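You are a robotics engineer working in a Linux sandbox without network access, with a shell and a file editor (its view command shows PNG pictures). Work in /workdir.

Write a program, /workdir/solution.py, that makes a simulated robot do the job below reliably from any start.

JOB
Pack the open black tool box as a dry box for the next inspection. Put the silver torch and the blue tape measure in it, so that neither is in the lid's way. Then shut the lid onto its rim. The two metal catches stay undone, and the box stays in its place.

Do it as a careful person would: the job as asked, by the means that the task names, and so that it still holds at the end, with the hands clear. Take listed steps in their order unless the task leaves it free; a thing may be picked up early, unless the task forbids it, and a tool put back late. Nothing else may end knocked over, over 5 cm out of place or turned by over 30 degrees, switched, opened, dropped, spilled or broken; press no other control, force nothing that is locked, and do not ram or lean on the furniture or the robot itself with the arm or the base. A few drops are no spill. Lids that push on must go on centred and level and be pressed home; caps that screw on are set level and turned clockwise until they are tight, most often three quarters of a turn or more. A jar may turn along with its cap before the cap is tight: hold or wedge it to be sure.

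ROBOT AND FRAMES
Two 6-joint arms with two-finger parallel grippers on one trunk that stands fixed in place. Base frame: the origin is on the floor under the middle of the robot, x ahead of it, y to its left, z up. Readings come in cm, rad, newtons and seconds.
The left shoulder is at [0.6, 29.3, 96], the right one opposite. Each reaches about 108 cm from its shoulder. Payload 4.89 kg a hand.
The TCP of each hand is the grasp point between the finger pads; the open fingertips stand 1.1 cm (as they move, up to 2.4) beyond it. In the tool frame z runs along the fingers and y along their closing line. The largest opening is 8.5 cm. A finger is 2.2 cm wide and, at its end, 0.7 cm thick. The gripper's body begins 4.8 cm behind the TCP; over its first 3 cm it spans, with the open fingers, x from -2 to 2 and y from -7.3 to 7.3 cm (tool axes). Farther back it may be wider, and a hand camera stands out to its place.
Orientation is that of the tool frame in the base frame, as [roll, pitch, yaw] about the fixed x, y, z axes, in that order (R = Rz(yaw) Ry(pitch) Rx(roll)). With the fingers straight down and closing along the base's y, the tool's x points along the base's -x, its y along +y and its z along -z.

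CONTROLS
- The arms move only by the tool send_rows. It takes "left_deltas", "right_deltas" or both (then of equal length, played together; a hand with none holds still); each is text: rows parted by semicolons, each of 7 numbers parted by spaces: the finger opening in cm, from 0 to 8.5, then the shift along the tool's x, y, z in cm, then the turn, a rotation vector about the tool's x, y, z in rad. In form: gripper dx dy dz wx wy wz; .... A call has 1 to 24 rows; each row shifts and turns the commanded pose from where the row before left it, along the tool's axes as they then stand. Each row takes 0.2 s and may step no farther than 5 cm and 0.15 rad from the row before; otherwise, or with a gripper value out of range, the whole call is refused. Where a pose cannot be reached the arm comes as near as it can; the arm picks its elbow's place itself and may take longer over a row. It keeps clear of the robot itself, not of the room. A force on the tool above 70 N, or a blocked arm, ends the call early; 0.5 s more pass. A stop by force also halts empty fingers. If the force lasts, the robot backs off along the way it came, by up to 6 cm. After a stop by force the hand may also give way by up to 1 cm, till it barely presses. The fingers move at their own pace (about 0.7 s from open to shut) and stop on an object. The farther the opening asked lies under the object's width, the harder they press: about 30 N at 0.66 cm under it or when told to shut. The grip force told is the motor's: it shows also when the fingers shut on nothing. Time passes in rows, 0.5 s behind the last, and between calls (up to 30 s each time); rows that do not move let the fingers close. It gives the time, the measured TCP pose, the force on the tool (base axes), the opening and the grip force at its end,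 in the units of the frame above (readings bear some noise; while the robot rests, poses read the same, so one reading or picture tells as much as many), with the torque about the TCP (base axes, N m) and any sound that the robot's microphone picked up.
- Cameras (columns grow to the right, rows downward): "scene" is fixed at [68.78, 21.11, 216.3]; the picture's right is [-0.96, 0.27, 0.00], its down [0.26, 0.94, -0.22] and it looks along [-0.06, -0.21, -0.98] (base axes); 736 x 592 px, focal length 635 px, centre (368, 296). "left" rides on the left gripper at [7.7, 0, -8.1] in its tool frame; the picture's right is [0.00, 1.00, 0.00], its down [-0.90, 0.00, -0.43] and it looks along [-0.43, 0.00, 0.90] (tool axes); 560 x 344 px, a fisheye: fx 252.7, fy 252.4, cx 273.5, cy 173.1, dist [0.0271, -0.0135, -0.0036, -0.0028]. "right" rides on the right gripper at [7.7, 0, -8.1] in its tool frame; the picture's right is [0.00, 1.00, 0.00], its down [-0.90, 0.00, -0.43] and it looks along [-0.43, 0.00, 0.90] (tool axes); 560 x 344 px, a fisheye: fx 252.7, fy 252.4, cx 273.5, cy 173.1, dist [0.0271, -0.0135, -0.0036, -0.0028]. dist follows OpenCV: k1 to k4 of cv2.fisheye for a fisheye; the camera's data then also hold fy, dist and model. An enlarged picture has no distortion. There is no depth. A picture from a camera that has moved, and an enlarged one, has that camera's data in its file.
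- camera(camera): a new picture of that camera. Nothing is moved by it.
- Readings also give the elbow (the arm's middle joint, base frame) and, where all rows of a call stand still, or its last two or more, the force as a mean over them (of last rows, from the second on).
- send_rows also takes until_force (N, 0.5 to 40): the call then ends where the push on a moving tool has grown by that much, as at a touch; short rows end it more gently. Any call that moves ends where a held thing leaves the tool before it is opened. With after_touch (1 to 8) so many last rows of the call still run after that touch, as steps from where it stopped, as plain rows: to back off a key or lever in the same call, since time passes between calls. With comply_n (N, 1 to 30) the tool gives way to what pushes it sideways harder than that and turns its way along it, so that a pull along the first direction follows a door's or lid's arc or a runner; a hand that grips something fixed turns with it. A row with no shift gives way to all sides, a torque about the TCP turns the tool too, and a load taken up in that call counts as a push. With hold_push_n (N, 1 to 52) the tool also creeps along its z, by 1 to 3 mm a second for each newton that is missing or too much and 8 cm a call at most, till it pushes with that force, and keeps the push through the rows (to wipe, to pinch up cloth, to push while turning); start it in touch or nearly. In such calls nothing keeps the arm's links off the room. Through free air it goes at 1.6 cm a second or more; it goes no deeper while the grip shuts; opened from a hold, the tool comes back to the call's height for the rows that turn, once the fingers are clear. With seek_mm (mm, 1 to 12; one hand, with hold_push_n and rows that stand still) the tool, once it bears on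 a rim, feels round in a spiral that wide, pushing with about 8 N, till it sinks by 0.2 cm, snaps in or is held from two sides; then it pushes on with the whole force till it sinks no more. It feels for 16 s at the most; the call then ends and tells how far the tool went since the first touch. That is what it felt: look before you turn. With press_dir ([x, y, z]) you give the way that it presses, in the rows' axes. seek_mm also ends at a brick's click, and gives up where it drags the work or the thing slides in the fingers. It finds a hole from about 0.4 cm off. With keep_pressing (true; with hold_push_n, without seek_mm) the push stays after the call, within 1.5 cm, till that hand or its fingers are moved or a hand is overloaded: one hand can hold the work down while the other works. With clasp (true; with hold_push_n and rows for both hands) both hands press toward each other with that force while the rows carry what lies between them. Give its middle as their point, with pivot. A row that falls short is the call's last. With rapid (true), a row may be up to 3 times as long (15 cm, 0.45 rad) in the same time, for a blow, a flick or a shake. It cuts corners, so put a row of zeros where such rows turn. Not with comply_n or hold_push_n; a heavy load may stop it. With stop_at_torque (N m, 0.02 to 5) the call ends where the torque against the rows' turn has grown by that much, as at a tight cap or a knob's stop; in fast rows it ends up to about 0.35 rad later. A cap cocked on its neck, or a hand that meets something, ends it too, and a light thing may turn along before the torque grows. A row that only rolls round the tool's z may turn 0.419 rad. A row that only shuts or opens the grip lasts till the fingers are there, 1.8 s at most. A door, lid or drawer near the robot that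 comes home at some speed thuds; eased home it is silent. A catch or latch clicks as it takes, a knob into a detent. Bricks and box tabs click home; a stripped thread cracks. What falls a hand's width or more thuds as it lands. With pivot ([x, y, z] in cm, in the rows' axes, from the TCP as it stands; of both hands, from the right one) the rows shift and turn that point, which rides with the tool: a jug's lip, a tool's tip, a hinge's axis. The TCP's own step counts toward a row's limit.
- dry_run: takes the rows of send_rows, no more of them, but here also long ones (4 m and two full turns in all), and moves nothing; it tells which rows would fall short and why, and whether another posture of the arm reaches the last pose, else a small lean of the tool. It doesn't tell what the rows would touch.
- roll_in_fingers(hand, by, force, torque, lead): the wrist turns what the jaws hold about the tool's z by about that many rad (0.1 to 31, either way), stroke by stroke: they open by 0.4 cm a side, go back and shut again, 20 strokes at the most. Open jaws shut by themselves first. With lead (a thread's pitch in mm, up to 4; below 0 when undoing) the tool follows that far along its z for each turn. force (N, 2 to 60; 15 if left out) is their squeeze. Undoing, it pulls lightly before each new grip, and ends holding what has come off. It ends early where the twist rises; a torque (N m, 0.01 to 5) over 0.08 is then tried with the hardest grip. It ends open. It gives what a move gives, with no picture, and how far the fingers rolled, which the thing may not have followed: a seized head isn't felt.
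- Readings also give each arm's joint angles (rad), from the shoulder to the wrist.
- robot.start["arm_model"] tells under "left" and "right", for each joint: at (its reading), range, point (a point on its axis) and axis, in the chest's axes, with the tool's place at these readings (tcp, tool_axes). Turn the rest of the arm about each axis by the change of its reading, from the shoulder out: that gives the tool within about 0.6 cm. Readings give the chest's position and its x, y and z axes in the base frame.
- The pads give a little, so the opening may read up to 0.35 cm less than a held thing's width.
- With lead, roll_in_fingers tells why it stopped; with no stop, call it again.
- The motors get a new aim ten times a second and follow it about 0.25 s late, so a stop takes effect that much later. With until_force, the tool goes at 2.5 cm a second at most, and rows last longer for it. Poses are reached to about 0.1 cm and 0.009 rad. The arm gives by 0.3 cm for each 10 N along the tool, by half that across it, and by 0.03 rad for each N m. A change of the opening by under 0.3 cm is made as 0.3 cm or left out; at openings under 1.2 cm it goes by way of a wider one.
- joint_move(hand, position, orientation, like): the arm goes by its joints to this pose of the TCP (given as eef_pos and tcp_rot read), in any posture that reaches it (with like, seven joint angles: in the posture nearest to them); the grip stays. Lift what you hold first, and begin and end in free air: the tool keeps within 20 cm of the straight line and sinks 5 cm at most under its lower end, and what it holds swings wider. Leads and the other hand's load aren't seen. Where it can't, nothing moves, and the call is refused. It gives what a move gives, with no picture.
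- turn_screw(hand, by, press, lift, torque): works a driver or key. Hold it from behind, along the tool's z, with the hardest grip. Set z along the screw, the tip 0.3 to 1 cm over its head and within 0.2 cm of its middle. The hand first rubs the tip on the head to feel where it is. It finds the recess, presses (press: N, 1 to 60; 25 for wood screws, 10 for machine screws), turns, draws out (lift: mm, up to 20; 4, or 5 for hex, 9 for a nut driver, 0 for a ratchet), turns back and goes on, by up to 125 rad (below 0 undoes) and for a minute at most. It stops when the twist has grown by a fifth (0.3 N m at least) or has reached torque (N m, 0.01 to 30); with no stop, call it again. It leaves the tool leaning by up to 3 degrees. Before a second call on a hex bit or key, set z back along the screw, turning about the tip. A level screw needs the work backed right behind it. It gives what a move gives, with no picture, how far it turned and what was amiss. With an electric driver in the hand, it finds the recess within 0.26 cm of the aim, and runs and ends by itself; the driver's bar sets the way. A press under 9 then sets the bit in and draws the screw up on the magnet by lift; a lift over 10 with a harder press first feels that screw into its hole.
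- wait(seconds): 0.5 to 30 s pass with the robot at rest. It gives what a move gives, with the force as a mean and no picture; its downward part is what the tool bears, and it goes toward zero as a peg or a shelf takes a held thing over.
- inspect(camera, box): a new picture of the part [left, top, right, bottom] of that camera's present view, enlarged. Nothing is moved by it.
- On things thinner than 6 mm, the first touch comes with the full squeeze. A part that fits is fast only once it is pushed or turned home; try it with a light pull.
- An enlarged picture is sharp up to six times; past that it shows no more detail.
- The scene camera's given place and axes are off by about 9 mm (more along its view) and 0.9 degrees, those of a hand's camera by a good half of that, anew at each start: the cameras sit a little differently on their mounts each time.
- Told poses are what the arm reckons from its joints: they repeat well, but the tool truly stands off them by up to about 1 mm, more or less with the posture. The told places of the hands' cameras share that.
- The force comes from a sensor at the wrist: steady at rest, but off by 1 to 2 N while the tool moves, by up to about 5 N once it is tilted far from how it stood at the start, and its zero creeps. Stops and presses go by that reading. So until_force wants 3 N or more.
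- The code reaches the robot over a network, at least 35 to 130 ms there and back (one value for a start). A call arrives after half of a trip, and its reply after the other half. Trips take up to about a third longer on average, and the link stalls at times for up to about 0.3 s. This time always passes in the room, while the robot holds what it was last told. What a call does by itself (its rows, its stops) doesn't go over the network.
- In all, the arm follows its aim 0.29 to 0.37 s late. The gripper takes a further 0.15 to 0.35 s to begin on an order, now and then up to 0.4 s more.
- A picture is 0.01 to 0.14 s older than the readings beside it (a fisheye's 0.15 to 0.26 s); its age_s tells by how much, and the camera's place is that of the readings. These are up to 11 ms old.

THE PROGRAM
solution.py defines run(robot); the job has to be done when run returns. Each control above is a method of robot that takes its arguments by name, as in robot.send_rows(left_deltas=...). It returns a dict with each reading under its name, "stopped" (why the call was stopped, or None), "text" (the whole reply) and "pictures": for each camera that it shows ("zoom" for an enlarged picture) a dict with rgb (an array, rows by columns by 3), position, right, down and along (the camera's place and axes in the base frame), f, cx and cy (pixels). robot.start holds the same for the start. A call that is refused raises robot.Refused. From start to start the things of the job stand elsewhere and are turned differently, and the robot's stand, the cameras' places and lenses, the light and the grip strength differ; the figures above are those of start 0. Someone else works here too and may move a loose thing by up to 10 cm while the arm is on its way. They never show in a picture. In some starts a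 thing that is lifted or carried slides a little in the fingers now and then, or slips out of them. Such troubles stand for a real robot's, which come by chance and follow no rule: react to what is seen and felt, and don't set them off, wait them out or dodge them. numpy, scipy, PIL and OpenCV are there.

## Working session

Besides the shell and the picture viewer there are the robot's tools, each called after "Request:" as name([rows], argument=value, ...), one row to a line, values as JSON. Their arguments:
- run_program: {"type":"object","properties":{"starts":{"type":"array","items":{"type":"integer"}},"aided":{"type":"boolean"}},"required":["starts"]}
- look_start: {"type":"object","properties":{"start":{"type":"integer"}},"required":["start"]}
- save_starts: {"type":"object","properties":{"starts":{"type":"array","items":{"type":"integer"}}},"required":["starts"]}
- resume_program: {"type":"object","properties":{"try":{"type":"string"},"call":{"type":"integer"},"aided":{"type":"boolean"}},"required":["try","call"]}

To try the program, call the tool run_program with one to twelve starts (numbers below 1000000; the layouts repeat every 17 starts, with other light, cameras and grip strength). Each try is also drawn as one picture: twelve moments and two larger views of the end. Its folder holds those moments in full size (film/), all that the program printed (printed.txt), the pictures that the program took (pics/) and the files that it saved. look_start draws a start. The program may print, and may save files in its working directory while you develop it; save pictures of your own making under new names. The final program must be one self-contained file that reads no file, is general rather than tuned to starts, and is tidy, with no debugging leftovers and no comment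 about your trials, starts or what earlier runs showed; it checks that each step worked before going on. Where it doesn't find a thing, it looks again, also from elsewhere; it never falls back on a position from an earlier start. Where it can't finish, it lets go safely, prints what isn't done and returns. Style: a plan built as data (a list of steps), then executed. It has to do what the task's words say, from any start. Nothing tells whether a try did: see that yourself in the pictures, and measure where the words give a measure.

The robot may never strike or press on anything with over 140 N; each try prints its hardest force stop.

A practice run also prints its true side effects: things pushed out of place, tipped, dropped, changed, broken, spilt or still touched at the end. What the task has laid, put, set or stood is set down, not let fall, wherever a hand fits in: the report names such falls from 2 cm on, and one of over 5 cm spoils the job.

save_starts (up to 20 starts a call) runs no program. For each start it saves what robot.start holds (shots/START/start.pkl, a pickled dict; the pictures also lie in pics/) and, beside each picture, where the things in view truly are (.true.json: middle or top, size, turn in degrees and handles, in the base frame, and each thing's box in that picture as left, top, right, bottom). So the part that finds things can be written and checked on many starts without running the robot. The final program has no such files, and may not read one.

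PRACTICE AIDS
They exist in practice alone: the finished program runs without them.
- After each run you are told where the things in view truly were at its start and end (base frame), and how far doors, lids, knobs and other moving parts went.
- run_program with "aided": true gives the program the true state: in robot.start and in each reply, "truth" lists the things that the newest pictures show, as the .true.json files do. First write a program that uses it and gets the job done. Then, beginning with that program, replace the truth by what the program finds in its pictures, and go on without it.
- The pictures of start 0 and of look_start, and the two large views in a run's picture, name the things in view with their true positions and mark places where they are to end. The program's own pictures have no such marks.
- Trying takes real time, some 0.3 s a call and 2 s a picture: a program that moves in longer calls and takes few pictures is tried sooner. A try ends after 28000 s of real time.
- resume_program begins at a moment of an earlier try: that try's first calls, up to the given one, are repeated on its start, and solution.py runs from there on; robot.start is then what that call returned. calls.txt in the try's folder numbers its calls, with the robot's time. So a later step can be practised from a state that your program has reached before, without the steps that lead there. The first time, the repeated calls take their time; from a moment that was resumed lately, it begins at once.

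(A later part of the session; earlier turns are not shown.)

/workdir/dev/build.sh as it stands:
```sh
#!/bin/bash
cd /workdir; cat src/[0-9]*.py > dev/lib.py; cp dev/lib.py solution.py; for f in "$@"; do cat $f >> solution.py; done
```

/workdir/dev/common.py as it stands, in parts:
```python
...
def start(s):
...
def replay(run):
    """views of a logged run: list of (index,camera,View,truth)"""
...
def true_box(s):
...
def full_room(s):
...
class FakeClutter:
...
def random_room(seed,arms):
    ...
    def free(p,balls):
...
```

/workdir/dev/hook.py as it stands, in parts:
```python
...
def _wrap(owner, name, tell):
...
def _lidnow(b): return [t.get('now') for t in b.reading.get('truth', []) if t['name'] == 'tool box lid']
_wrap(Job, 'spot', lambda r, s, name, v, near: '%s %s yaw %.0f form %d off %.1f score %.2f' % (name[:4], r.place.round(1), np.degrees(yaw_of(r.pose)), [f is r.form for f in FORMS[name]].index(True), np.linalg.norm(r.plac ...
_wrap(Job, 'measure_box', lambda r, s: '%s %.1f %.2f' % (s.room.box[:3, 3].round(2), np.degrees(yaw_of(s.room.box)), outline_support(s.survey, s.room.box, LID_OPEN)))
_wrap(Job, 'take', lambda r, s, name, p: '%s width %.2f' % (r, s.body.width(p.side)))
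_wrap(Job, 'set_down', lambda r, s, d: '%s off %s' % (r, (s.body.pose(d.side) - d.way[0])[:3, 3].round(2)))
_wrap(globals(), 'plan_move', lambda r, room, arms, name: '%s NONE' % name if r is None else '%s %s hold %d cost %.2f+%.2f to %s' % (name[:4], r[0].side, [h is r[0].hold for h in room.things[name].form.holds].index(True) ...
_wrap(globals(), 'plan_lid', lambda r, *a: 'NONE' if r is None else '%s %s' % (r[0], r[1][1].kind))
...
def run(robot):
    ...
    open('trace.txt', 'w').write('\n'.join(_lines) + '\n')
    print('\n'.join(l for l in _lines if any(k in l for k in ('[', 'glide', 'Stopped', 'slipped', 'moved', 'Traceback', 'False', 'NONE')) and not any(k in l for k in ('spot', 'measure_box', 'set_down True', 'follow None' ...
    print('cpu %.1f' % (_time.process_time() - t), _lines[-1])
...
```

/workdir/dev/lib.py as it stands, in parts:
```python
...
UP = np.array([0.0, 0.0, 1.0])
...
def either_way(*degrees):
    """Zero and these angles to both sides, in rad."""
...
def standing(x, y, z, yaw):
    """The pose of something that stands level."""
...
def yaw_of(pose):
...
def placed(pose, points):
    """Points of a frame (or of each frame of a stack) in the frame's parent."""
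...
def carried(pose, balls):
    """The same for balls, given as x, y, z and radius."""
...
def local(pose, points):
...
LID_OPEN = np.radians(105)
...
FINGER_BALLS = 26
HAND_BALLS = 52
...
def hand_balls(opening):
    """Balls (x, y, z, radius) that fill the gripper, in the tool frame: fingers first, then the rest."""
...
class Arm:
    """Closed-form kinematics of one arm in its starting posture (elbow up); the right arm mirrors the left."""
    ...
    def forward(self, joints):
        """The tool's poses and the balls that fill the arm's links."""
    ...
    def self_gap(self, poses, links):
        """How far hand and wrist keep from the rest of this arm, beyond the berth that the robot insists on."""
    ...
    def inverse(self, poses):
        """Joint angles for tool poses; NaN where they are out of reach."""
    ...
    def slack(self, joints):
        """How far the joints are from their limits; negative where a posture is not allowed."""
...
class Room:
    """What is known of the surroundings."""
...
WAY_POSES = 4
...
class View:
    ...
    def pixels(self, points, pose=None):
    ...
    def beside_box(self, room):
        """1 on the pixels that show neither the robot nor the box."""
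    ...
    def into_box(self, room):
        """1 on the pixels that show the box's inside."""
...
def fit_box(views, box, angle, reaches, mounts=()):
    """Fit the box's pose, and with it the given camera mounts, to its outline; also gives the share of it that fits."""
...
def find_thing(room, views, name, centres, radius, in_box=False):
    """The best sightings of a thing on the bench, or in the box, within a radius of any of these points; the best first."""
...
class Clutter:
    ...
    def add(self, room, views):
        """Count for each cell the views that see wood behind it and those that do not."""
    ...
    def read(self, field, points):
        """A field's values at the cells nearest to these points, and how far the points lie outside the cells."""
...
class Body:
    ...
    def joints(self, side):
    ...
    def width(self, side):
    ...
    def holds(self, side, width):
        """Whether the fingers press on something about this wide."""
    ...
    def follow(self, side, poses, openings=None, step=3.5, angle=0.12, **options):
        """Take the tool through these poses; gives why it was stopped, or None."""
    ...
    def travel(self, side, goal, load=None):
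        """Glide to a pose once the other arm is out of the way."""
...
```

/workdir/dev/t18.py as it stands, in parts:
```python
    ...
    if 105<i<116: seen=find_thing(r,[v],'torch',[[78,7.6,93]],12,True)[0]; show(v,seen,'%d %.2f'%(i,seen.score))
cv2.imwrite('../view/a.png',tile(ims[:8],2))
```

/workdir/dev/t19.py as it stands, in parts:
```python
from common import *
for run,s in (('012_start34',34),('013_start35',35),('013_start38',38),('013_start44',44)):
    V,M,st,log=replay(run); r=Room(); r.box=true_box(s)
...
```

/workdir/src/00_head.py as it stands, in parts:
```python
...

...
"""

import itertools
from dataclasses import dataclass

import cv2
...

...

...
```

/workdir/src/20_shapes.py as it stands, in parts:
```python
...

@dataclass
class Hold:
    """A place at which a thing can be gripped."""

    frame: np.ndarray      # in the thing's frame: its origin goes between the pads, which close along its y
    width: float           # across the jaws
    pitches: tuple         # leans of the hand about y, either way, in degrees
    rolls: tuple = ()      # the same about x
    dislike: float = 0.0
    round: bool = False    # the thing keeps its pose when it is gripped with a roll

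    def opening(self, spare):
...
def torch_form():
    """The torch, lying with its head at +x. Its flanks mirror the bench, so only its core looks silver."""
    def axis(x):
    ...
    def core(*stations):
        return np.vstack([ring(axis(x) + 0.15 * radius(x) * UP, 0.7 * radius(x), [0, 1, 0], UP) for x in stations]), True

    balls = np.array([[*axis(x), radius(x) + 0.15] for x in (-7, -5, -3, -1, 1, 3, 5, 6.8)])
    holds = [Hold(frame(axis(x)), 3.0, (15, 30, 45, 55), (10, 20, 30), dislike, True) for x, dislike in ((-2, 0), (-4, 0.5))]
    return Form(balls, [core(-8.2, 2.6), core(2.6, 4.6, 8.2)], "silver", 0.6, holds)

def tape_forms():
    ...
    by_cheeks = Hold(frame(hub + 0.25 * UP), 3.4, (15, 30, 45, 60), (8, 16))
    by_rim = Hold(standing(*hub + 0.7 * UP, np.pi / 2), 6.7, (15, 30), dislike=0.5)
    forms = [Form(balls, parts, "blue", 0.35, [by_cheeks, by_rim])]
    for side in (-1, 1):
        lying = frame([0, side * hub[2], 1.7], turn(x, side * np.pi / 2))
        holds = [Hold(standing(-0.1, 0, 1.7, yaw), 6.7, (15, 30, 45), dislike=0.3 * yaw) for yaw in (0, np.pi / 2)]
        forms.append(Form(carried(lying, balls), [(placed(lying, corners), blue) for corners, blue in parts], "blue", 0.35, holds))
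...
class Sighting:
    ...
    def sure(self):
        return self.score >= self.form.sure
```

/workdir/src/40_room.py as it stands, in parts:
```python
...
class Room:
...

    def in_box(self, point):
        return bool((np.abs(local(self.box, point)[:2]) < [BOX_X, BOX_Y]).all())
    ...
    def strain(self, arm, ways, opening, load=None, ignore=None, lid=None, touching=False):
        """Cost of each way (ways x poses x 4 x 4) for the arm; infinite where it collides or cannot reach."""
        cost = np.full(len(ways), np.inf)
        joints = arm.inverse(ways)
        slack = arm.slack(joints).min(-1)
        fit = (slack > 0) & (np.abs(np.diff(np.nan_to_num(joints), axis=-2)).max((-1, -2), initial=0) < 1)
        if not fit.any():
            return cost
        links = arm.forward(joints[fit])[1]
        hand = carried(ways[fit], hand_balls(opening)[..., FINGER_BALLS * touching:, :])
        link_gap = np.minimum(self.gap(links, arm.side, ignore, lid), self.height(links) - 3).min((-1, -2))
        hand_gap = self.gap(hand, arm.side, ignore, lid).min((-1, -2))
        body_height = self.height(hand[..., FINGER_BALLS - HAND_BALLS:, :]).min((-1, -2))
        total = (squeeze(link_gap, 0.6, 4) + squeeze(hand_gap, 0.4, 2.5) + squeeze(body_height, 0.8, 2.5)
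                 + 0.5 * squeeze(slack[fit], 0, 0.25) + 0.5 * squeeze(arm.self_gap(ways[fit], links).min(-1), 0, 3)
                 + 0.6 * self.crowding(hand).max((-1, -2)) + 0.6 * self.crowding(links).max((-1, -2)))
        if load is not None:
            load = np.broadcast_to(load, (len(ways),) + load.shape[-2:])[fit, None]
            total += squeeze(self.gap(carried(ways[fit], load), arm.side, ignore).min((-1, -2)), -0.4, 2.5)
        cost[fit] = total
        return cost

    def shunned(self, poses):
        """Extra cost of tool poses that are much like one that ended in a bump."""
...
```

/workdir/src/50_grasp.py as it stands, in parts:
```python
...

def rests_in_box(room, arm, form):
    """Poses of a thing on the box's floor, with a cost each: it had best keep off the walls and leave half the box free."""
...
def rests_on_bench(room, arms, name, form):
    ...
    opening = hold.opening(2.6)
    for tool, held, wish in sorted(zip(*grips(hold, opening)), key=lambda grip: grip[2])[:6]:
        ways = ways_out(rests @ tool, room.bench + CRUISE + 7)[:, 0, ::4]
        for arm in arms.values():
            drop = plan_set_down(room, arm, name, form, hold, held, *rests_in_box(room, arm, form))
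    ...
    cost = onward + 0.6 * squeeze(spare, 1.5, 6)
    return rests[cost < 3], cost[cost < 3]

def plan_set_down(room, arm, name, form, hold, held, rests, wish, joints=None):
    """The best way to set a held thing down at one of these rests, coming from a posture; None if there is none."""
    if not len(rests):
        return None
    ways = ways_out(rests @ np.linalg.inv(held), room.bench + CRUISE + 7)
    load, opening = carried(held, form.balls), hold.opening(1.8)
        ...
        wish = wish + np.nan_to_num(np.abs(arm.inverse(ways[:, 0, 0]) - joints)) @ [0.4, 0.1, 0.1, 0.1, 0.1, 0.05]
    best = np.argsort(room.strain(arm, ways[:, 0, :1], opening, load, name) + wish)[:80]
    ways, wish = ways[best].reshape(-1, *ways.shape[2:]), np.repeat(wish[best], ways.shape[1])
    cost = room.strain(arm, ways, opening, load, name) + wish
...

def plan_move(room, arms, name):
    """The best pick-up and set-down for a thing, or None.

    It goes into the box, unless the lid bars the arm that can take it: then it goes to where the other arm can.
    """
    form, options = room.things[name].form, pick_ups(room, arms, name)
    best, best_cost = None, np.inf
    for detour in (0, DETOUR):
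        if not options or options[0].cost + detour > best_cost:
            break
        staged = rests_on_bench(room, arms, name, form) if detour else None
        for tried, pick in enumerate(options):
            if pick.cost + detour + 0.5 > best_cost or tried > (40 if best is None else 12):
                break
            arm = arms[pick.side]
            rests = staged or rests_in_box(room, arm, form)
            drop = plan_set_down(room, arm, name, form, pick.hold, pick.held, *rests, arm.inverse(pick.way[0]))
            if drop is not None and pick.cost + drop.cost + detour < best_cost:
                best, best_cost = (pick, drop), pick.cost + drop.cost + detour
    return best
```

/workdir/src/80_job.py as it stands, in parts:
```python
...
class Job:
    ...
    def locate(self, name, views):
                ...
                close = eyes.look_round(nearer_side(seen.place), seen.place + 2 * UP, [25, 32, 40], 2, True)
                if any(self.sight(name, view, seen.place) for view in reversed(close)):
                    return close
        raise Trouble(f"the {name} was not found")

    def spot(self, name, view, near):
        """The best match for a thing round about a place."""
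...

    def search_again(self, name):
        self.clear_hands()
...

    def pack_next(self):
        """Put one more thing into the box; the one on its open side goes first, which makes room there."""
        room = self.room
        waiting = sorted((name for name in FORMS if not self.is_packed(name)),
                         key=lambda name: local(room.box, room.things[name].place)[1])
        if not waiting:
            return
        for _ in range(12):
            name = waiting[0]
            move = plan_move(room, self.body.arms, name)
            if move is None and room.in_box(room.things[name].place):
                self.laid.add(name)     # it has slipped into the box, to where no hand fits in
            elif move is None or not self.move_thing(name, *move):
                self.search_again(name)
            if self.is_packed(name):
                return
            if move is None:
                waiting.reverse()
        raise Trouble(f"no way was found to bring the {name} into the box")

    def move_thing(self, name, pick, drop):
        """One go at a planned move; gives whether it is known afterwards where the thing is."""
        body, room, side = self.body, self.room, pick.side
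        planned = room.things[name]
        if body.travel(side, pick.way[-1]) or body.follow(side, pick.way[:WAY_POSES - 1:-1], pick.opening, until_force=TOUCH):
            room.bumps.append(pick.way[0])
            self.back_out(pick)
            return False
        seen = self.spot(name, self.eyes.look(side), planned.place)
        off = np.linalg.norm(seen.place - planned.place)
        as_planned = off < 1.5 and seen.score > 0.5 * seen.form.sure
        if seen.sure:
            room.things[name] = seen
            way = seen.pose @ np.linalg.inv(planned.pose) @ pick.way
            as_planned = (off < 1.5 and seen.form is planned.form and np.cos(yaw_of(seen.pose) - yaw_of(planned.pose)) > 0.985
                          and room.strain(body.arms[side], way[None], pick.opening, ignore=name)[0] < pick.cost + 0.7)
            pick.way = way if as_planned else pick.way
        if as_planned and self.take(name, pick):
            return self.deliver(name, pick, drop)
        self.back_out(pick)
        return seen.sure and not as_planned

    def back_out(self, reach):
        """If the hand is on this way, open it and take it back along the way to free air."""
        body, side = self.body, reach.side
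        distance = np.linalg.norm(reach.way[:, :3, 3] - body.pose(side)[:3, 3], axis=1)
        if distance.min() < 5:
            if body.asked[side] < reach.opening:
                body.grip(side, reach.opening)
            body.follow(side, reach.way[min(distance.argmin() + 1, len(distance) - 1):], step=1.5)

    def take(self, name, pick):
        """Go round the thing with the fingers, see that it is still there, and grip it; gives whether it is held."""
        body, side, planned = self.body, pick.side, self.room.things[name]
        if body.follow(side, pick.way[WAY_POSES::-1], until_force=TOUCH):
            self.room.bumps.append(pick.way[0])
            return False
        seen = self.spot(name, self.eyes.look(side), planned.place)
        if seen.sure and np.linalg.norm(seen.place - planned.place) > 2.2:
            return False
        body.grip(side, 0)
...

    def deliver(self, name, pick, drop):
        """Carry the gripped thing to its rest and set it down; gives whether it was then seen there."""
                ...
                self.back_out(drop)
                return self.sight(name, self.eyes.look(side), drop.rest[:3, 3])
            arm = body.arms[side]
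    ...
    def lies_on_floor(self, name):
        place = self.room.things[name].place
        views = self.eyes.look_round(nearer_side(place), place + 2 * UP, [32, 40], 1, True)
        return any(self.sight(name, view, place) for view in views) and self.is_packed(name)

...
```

```bash
cd /workdir; python3 - <<'E'
def sub(f,a,b,c=1):
    s=open(f).read(); assert a in s,(f,a); open(f,'w').write(s.replace(a,b,c))
f='src/40_room.py'
s=open(f).read()
a=s.index('        cost = np.full(len(ways), np.inf)\n'); b=s.index('    def shunned')
s=s[:a]+'''        joints = arm.inverse(ways)
        cost = 0.5 * squeeze(arm.slack(joints).min(-1), 0, 0.25)
        cost[np.abs(np.diff(np.nan_to_num(joints), axis=-2)).max((-1, -2), initial=0) > 1] = np.inf
        fit = np.isfinite(cost)
        links = arm.forward(joints[fit])[1]
        link_gap = np.minimum(self.gap(links, arm.side, ignore, lid), self.height(links) - 3).min((-1, -2))
        cost[fit] += squeeze(link_gap, 0.6, 4)
        links, fit = links[np.isfinite(cost[fit])], np.isfinite(cost)
        hand = carried(ways[fit], hand_balls(opening)[..., FINGER_BALLS * touching:, :])
        cost[fit] += (squeeze(self.gap(hand, arm.side, ignore, lid).min((-1, -2)), 0.4, 2.5)
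                      + squeeze(self.height(hand[..., FINGER_BALLS - HAND_BALLS:, :]).min((-1, -2)), 0.8, 2.5)
                      + 0.5 * squeeze(arm.self_gap(ways[fit], links).min(-1), 0, 3)
                      + 0.6 * (self.crowding(hand).max((-1, -2)) + self.crowding(links).max((-1, -2))))
        if load is not None:
            load = np.broadcast_to(load, (len(ways),) + load.shape[-2:])[fit, None]
            cost[fit] += squeeze(self.gap(carried(ways[fit], load), arm.side, ignore).min((-1, -2)), -0.4, 2.5)
        return cost

'''+s[b:]
s=s.replace('''    def in_box(self''','''    def after(self, name, rest):
        """The room as it will be once a thing has been brought to this rest."""
        room = copy.copy(self)
        room.things = {**self.things, name: Sighting(self.things[name].form, rest)}
        return room

    def in_box(self''')
open(f,'w').write(s)
sub('src/00_head.py','import itertools','import copy\nimport itertools')
f='src/50_grasp.py'
s=open(f).read()
a=s.index('def plan_move(')
s=s[:a]+'''def plan_move(room, arms, name):
    """The best move for a thing, or None.

    It goes into the box, unless the lid bars the arm that can take it: then it goes to where the other arm can.
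    """
    form, options, best = room.things[name].form, pick_ups(room, arms, name), None
    for detour in (0, DETOUR):
        rests, tried = {}, set()
        for pick in options:
            if best is not None and pick.cost + detour + 0.5 > best.cost:
                break
            arm, grip = arms[pick.side], (pick.side, pick.held.tobytes())
            if grip in tried:
                continue
            tried.add(grip)
            if not rests:
                rests = (dict.fromkeys(SIDES, rests_on_bench(room, arms, name, form)) if detour else
                         {side: rests_in_box(room, arms[side], form) for side in SIDES})
            drop = plan_set_down(room, arm, name, form, pick.hold, pick.held, *rests[pick.side], arm.inverse(pick.way[0]))
            if drop is not None and (best is None or pick.cost + drop.cost + detour < best.cost):
                best = Move(name, pick, drop, pick.cost + drop.cost + detour)
    return best


def plan_packing(room, arms, waiting):
    """The best first move, such that it also leaves a way for the thing that comes after it; or None."""
    best, best_cost = None, np.inf
    for name in waiting:
        move = plan_move(room, arms, name)
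        if move is None:
            continue
        later = [plan_move(room.after(name, move.drop.rest), arms, other) for other in waiting if other != name]
        cost = move.cost + sum(99 if then is None else then.cost for then in later)
        if cost < best_cost - 0.3:
            best, best_cost = move, cost
        if best_cost < 2:
            break
    return best


'''
s=s.replace('''def rests_in_box(''','''@dataclass
class Move:
    """A pick-up and a set-down of a thing."""

    name: str
    pick: Reach
    drop: Reach
    cost: float


def rests_in_box(''')
s=s.replace('''    for tool, held, wish in sorted(zip(*grips(hold, opening)), key=lambda grip: grip[2])[:6]:
        ways = ways_out(rests @ tool, room.bench + CRUISE + 7)[:, 0, ::4]
''','''    for tool, held, wish in zip(*grips(dataclasses.replace(hold, pitches=(15, 45), rolls=()), opening)):
        ways = ways_out(rests @ tool, room.bench + CRUISE + 7)[:, 0, ::4]
''').replace('dataclasses.replace','replace')
s=s.replace('return rests[cost < 3], cost[cost < 3]','return rests[cost < 4], cost[cost < 4]')
s=s.replace('''    best = np.argsort(room.strain(arm, ways[:, 0, :1], opening, load, name) + wish)[:80]
''','''    at_rest = room.strain(arm, ways[:, 0, :1], opening, load, name) + wish
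    best = np.argsort(at_rest)[:min(np.isfinite(at_rest).sum(), 80)]
''')
s=s.replace('''    if not len(rests):
        return None
    ways = ways_out''','''    ways = ways_out''')
open(f,'w').write(s)
sub('src/00_head.py','import dataclass\n','import dataclass, replace\n')
f='src/20_shapes.py'
sub(f,'by_rim = Hold(standing(*hub + 0.7 * UP, np.pi / 2), 6.7, (15, 30), dislike=0.5)','by_ends = Hold(standing(0, 0, 3.9, np.pi / 2), 7.2, (15, 30, 45), dislike=0.5)')
sub(f,'[by_cheeks, by_rim]','[by_cheeks, by_ends]')
sub(f,'holds = [Hold(standing(-0.1, 0, 1.7, yaw), 6.7, (15, 30, 45), dislike=0.3 * yaw) for yaw in (0, np.pi / 2)]','holds = [Hold(standing(0, 0, 1.7, yaw), width, (15, 30, 45), dislike=0.3 * yaw) for yaw, width in ((0, 6.7), (np.pi / 2, 7.2))]')
f='src/80_job.py'
s=open(f).read()
a=s.index('    def pack_next'); b=s.index('    def move_thing')
s=s[:a]+'''    def pack_next(self):
        """Put one more thing into the box; the one on its open side had best go first, which makes room there."""
        room = self.room
        waiting = sorted((name for name in FORMS if not self.is_packed(name)),
                         key=lambda name: local(room.box, room.things[name].place)[1])
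        for _ in range(12):
            if not waiting or any(self.is_packed(name) for name in waiting):
                return
            move = plan_packing(room, self.body.arms, waiting)
            if move is None:
                for name in waiting:
                    self.search_again(name)
                    if room.in_box(room.things[name].place):
                        self.laid.add(name)     # it has slipped into the box, to where no hand fits in
            elif not self.move_thing(move.name, move.pick, move.drop):
                self.search_again(move.name)
        if not any(self.is_packed(name) for name in waiting):
            raise Trouble(f"no way was found to bring the {' or the '.join(waiting)} into the box")

'''+s[b:]
open(f,'w').write(s)
sub('dev/hook.py','''_wrap(globals(), 'plan_move', lambda r, room, arms, name: '%s NONE' % name if r is None else '%s %s hold %d cost %.2f+%.2f to %s' % (name[:4], r[0].side, [h is r[0].hold for h in room.things[name].form.holds].index(True), r[0].cost, r[1].cost, r[1].rest[:3, 3].round(1)))''',
'''_wrap(globals(), 'plan_packing', lambda r, room, arms, w: '%s NONE' % w if r is None else '%s %s hold %d cost %.2f+%.2f to %s' % (r.name[:4], r.pick.side, [h is r.pick.hold for h in room.things[r.name].form.holds].index(True), r.pick.cost, r.drop.cost, r.drop.rest[:3, 3].round(1)))''')
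sub('dev/hook.py',"'plan_move' not in l","'plan_packing' not in l")
sub('dev/hook.py',"'set_down True', 'follow None')","'set_down True', 'follow None', 'measure_lid 0')")
E
dev/build.sh dev/hook.py; cd dev; cat > t22.py <<'E'
from common import *
st=start(0); arms0={h:Arm(h,st) for h in SIDES}
for a in sys.argv[1:]:
    if a[0]=='L': r,arms,vs=full_room(17+int(a[1:]))
    else: arms=arms0; r=random_room(int(a),arms)
    line='%s box %s %4.0f'%(a,r.box[:2,3].round(),np.degrees(yaw_of(r.box))); t=time.time()
    waiting=sorted(FORMS,key=lambda n:local(r.box,r.things[n].place)[1])
    for k in range(6):
        if not waiting: break
        mv=plan_packing(r,arms,waiting)
        if mv is None: line+=' | NONE '+str(waiting); break
        p,d,name=mv.pick,mv.drop,mv.name; r=r.after(name,d.rest); inb=r.in_box(d.rest[:3,3])
        line+=' | %s %s %.1f+%.1f %s'%(name[:4],p.side[0],p.cost,d.cost,local(r.box,d.rest[:3,3])[:2].round() if inb else 'stage')
        if inb: waiting.remove(name)
    print(line,'%.0fs'%(time.time()-t),flush=True)
E
(OMP_NUM_THREADS=1 timeout 550 python3 t22.py L7 L1 L4 L5 L9 L10 L16 L0 L6 > /tmp/a.txt & OMP_NUM_THREADS=1 timeout 550 python3 t22.py 13 35 33 44 28 6 16 14 > /tmp/b.txt; wait); cat /tmp/a.txt /tmp/b.txt
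```

```text
L7 box [75. 10.]   97 | tape l 0.8+0.3 [6. 2.] | torc l 1.2+1.6 [-6.  0.] 7s
L1 box [67. -8.]  -14 | tape l 0.2+1.7 [-12.   2.] | torc r 0.0+0.5 [6. 0.] 6s
L4 box [72.  7.] -174 | tape l 0.0+0.3 [ 9. -2.] | torc r 0.1+1.1 stage | torc l 0.0+0.3 [-6.  0.] 9s
L5 box [70. -4.]    8 | torc r 0.5+0.4 [6. 2.] | tape l 0.3+0.7 stage | tape r 0.0+0.3 [-9. -0.] 11s
L9 box [68. -8.]  177 | tape l 0.0+0.2 [9. 2.] | torc r 0.6+0.8 stage | torc l 0.0+0.4 [-6.  0.] 8s
L10 box [61. 10.]   87 | torc r 0.0+0.5 [-6.  0.] | tape l 0.0+0.2 [9. 0.] 2s
L16 box [68.  3.]   -7 | torc r 0.1+0.4 [-6.  2.] | tape l 0.1+0.5 stage | tape r 0.0+0.3 [ 9. -2.] 8s
L0 box [73. -3.]  -88 | tape l 0.0+0.3 [-9.  2.] | torc r 0.0+0.3 [ 6. -0.] 2s
L6 box [74. -1.]  -73 | torc r 0.0+0.3 [ 6. -0.] | tape l 1.1+0.4 [-12.   2.] 1s
13 box [74.  7.]  112 | tape l 0.2+0.4 [12. -0.] | torc r 0.0+2.8 stage | torc l 0.8+2.5 [-6.  0.] 12s
35 box [69. -8.]   64 | torc r 0.0+0.4 [-6. -0.] | tape l 0.1+1.5 stage | tape r 1.0+1.2 [9. 2.] 15s
33 box [67.  1.]  147 | tape l 0.0+0.2 [ 6. -0.] | torc r 0.3+2.4 stage | torc l 0.0+0.5 [-6.  0.] 12s
44 box [ 71. -10.]  107 | tape l 0.0+0.3 [ 9. -2.] | torc r 0.2+1.8 [-3.  2.] 8s
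28 box [74.  8.]   96 | tape l 0.0+0.4 [ 9. -0.] | torc r 0.1+1.5 [-6. -0.] 6s
6 box [76.  3.]   63 | torc r 0.0+0.5 [-6.  0.] | tape r 1.7+0.7 [9. 2.] 11s
16 box [74. -9.]  109 | torc r 0.6+2.2 [-3.  2.] | tape l 0.3+0.4 [12. -2.] 8s
14 box [73. -3.]   73 | torc r 0.0+0.5 [-9.  0.] | tape l 0.6+1.6 [6. 0.] 13s
```

```bash
cd /workdir/dev; cat > t24.py <<'E'
from common import *
from viz import tile
ims=[]
def go(run,s,idx,name):
    V,M,st,log=replay(run); r=Room(); r.box=true_box(s)
    r.box,sup=fit_box([v for _,_,v,_ in V[:10]],r.box,LID_OPEN,(2,1.2,.6,.3,.3),M.values())
    for i,c,v,T in V:
        if i in idx:
            T={t['name']:t for t in T}; near=np.array(T[name]['centre']) if name in T else r.box[:3,3]
            seen=find_thing(r,[v],name,[near],13,r.in_box(near))[0]
            im=v.rgb[:,:,::-1].copy(); im=(im*(0.5+0.5*(v.into_box(r) if r.in_box(near) else v.beside_box(r))[...,None])).astype(np.uint8)
            for cc,_ in seen.form.parts:
                cv2.polylines(im,[cv2.convexHull(np.round(v.pixels(placed(seen.pose,cc))).astype(np.int32))],True,(0,255,0),1)
            cv2.putText(im,'%s %d %.2f %s'%(s,i,seen.score,(seen.place-near)[:2].round(1)),(5,20),0,0.6,(0,255,0),2); ims.append(cv2.resize(im,(560,344)))
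if __name__=='__main__':
    go('016_start43',43,(65,68,104),'torch'); go('016_start44',44,(60,63),'torch'); go('013_start38',38,(65,71,74),'torch')
    cv2.imwrite('../view/a.png',tile(ims,3))
E
python3 t24.py; grep camera ../runs/013_start38/calls.txt | tr '\n' ' '
```

```text
4 9.2 s camera 8 17.0 s camera 12 27.0 s camera 15 31.2 s camera 20 44.0 s camera 24 53.8 s camera 27 60.5 s camera 30 72.4 s camera 33 78.0 s camera 37 93.2 s camera 40 99.9 s camera 44 107.2 s camera 47 113.1 s camera 52 123.2 s camera 54 124.3 s camera 60 138.7 s camera 65 154.1 s camera 70 164.0 s camera 73 169.7 s camera 79 188.1 s camera 81 189.2 s camera 87 206.1 s camera 93 222.3 s camera 96 228.0 s camera 101 237.8 s camera 103 239.0 s camera 109 254.2 s camera 112 260.9 s camera 116 269.2 s camera 120 278.2 s camera 124 287.7 s camera 127 293.4 s camera 130 297.6 s camera 134 306.5 s camera 137 310.0 s camera 141 318.0 s camera 145 326.1 s camera 148 332.8 s camera 151 339.4 s camera 155 349.4 s camera 158 352.2 s camera 161 355.1 s camera 164 362.0 s camera 166 363.1 s camera 177 396.6 s camera 
```

View /workdir/view/a.png

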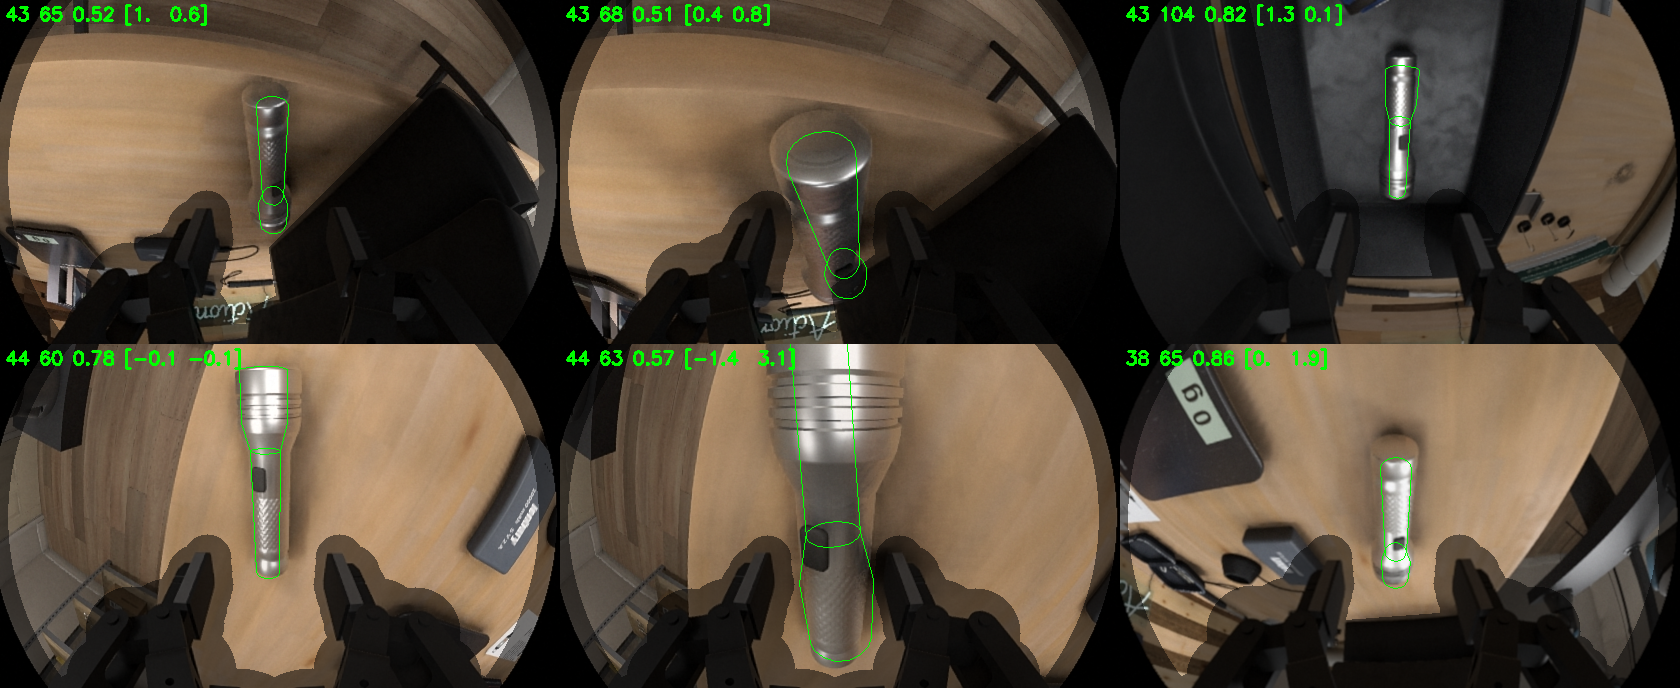

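```bash
cd /workdir; python3 - <<'E'
def sub(f,a,b,c=1):
    s=open(f).read(); assert a in s,(f,a); open(f,'w').write(s.replace(a,b,c))
f='src/20_shapes.py'
sub(f,'Its flanks mirror the bench, so','Its flanks and ends mirror the bench, so')
sub(f,'''for x in stations]), True
''','''for x in stations])
''')
sub(f,'''    return Form(balls, [core(-8.2, 2.6), core(2.6, 4.6, 8.2)], "silver", 0.6, holds)''','''    parts = [(core(-8.2, 2.6), True), (core(2.6, 4.6, 8.2), True), (core(-8.3), False), (core(8.3), False)]
    return Form(balls, parts, "silver", 0.6, holds)''')
open('src/67_findthings.py','a').write('''def find_again(room, view, name, expected):
    """The best sighting round about an expected one; a match that agrees with it is favoured."""
    in_box, form = room.in_box(expected.place), expected.form
    same = match_form([search_maps(room, view, form.colour, in_box)], form, expected.place, 1.8,
                      yaw_of(expected.pose) + either_way(2, 4, 6, 9, 12), 0.2, not in_box)
    other = find_thing(room, [view], name, [expected.place], 13, in_box)[0]
    return same if same.score > 0.85 * other.score else other


''')
f='src/80_job.py'
s=open(f).read()
a=s.index('    def spot('); b=s.index('    def search_again')
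s=s[:a]+'''    def note(self, name, seen, in_box):
        """Take a sighting for the thing's pose if it is sure and lies on the right side of the box's walls."""
        if not seen.sure or self.room.in_box(seen.place) != in_box:
            return False
        self.room.things[name] = seen
        return True

    def confirm(self, name, view, expected):
        return self.note(name, find_again(self.room, view, name, expected), self.room.in_box(expected.place))

'''+s[b:]
s=s.replace('''                if any(self.sight(name, view, seen.place) for view in reversed(close)):
                    return close
''','''                in_box = room.in_box(seen.place)
                for view in reversed(close):
                    if self.note(name, find_thing(room, [view], name, [seen.place], 13, in_box)[0], in_box):
                        return close
''')
a=s.index('    def move_thing('); b=s.index('    def back_out')
s=s[:a]+'''    def move_thing(self, name, pick, drop):
        """One go at a planned move; gives whether it is known afterwards where the thing is."""
        body, room, side = self.body, self.room, pick.side
        known = False
        bumped = body.travel(side, pick.way[-1]) or body.follow(side, pick.way[:WAY_POSES - 1:-1], pick.opening, until_force=TOUCH)
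        for looked_twice in (False, True):
            if bumped:
                break
            planned = room.things[name]
            known = self.confirm(name, self.eyes.look(side), planned)
            if not known or not self.adjust(name, pick, planned):
                break
            known, bumped = False, body.follow(side, pick.way[WAY_POSES::-1], until_force=TOUCH)
            if bumped:
                break
            if looked_twice or self.lies_between_fingers(name, side):
                body.grip(side, 0)
                if body.holds(side, pick.hold.width):
                    return self.deliver(name, pick, drop)
                break
            body.follow(side, pick.way[1:WAY_POSES + 1], step=1.5)
        if not known:
            room.bumps.append(pick.way[0])
        self.back_out(pick)
        return known

    def adjust(self, name, pick, planned):
        """Shift a pick-up to where the thing was last seen; gives False if that calls for a new plan."""
        room, seen = self.room, self.room.things[name]
        way = seen.pose @ np.linalg.inv(planned.pose) @ pick.way
        if not seen.agrees_with(planned) or room.strain(self.body.arms[pick.side], way[None], pick.opening, ignore=name)[0] > pick.cost + 0.7:
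            return False
        pick.way = way
        return True

    def lies_between_fingers(self, name, side):
        expected = self.room.things[name]
        seen = find_again(self.room, self.eyes.look(side), name, expected)
        return seen.score > 0.6 * seen.form.sure and seen.agrees_with(expected)

'''+s[b:]
a=s.index('    def take('); b=s.index('    def deliver')
s=s[:a]+s[b:]
s=s.replace('return self.sight(name, self.eyes.look(side), drop.rest[:3, 3])','return self.confirm(name, self.eyes.look(side), Sighting(form, drop.rest))')
s=s.replace('''        place = self.room.things[name].place
        views = self.eyes.look_round(nearer_side(place), place + 2 * UP, [32, 40], 1, True)
        return any(self.sight(name, view, place) for view in views) and self.is_packed(name)''','''        seen = self.room.things[name]
        views = self.eyes.look_round(nearer_side(seen.place), seen.place + 2 * UP, [32, 40], 1, True)
        return any(self.confirm(name, view, seen) for view in views) and self.is_packed(name)''')
open(f,'w').write(s)
sub('src/20_shapes.py','''        return self.score >= self.form.sure
''','''        return self.score >= self.form.sure

    def agrees_with(self, other):
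        return (self.form is other.form and np.linalg.norm(self.place - other.place) < 1.5
                and np.cos(yaw_of(self.pose) - yaw_of(other.pose)) > np.cos(0.22))
''')
f='dev/hook.py'
s=open(f).read()
a=s.index("_wrap(Job, 'spot'"); b=s.index("_wrap(Job, 'measure_box'")
s=s[:a]+'''def _sg(r, name): return '%s %s yaw %.0f form %d score %.2f' % (name[:4], r.place.round(1), np.degrees(yaw_of(r.pose)), [f is r.form for f in FORMS[name]].index(True), r.score)
_wrap(globals(), 'find_again', lambda r, room, v, name, e: 'spot %s off %.1f %.0f' % (_sg(r, name), np.linalg.norm(r.place - e.place), np.degrees((yaw_of(r.pose) - yaw_of(e.pose) + np.pi) % (2 * np.pi) - np.pi)))
_wrap(Job, 'locate', lambda r, s, name, v: 'spot ' + _sg(s.room.things[name], name))
'''+s[b:]
s=s.replace("""_wrap(Job, 'take', lambda r, s, name, p: '%s width %.2f' % (r, s.body.width(p.side)))""","""_wrap(Body, 'grip', lambda r, s, side, o: 'width %.2f' % s.width(side) if o == 0 else None)
_wrap(Job, 'move_thing', lambda r, *a: None if r else 'False')
_wrap(Job, 'lies_between_fingers', lambda r, *a: None if r else 'False')""")
open(f,'w').write(s)
E
dev/build.sh dev/hook.py; cd dev; python3 t24.py
```

```text
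(no output)
```

View /workdir/view/a.png

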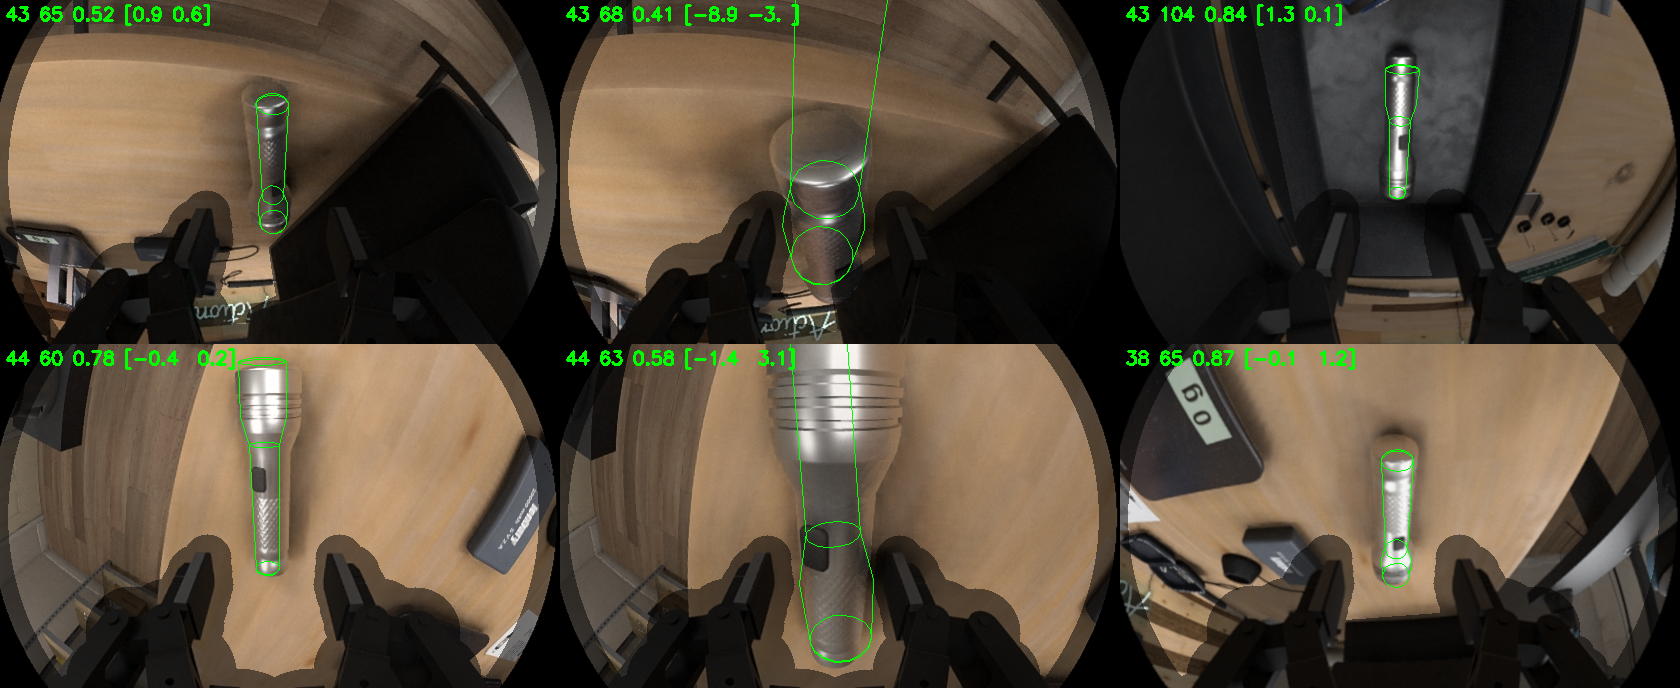

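```bash
cd /workdir; python3 - <<'E'
def sub(f,a,b,c=1):
    s=open(f).read(); assert a in s,(f,a); open(f,'w').write(s.replace(a,b,c))
sub('src/20_shapes.py','''    def agrees_with(self, other):
        return (self.form is other.form and np.linalg.norm(self.place - other.place) < 1.5
                and np.cos(yaw_of(self.pose) - yaw_of(other.pose)) > np.cos(0.22))
''','''    def bears_out(self, other):
        """Whether this is a fair match at about the same pose as another sighting."""
        return (self.score > 0.6 * self.form.sure and self.form is other.form and np.linalg.norm(self.place - other.place) < 1.5
                and np.cos(yaw_of(self.pose) - yaw_of(other.pose)) > np.cos(0.22))
''')
f='src/80_job.py'
s=open(f).read()
a=s.index('    def move_thing('); b=s.index('    def back_out')
s=s[:a]+'''    def move_thing(self, name, pick, drop):
        """One go at a planned move; gives whether it is known afterwards where the thing is.

        The hand looks at the thing from a little way off, and again with the fingers round it. If that leaves
        a doubt, it draws back for a better look before it grips.
        """
        body, room, side = self.body, self.room, pick.side
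        known = False
        if not (body.travel(side, pick.way[-1]) or body.follow(side, pick.way[:WAY_POSES - 1:-1], pick.opening, until_force=TOUCH)):
            for looked_twice in (False, True):
                planned = room.things[name]
                seen = find_again(room, self.eyes.look(side), name, planned)
                known = self.note(name, seen, room.in_box(planned.place))
                if not seen.bears_out(planned) or not self.adjust(name, pick, planned):
                    break
                known, seen = False, room.things[name]
                if body.follow(side, pick.way[WAY_POSES::-1], until_force=TOUCH):
                    break
                if looked_twice or find_again(room, self.eyes.look(side), name, seen).bears_out(seen):
                    body.grip(side, 0)
                    if body.holds(side, pick.hold.width):
                        return self.deliver(name, pick, drop)
                    break
                body.follow(side, pick.way[1:WAY_POSES + 1], step=1.5)
        if not known:
            room.bumps.append(pick.way[0])
        self.back_out(pick)
        return known

    def adjust(self, name, pick, planned):
        """Shift a pick-up to where the thing was last seen; gives whether its way is still free."""
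        way = self.room.things[name].pose @ np.linalg.inv(planned.pose) @ pick.way
        if self.room.strain(self.body.arms[pick.side], way[None], pick.opening, ignore=name)[0] > pick.cost + 0.7:
            return False
        pick.way = way
        return True

'''+s[b:]
open(f,'w').write(s)
sub('dev/hook.py',"_wrap(Job, 'lies_between_fingers', lambda r, *a: None if r else 'False')\n","")
E
dev/build.sh dev/hook.py; python3 -c "import ast;ast.parse(open('solution.py').read())"
```

```text
(no output)
```

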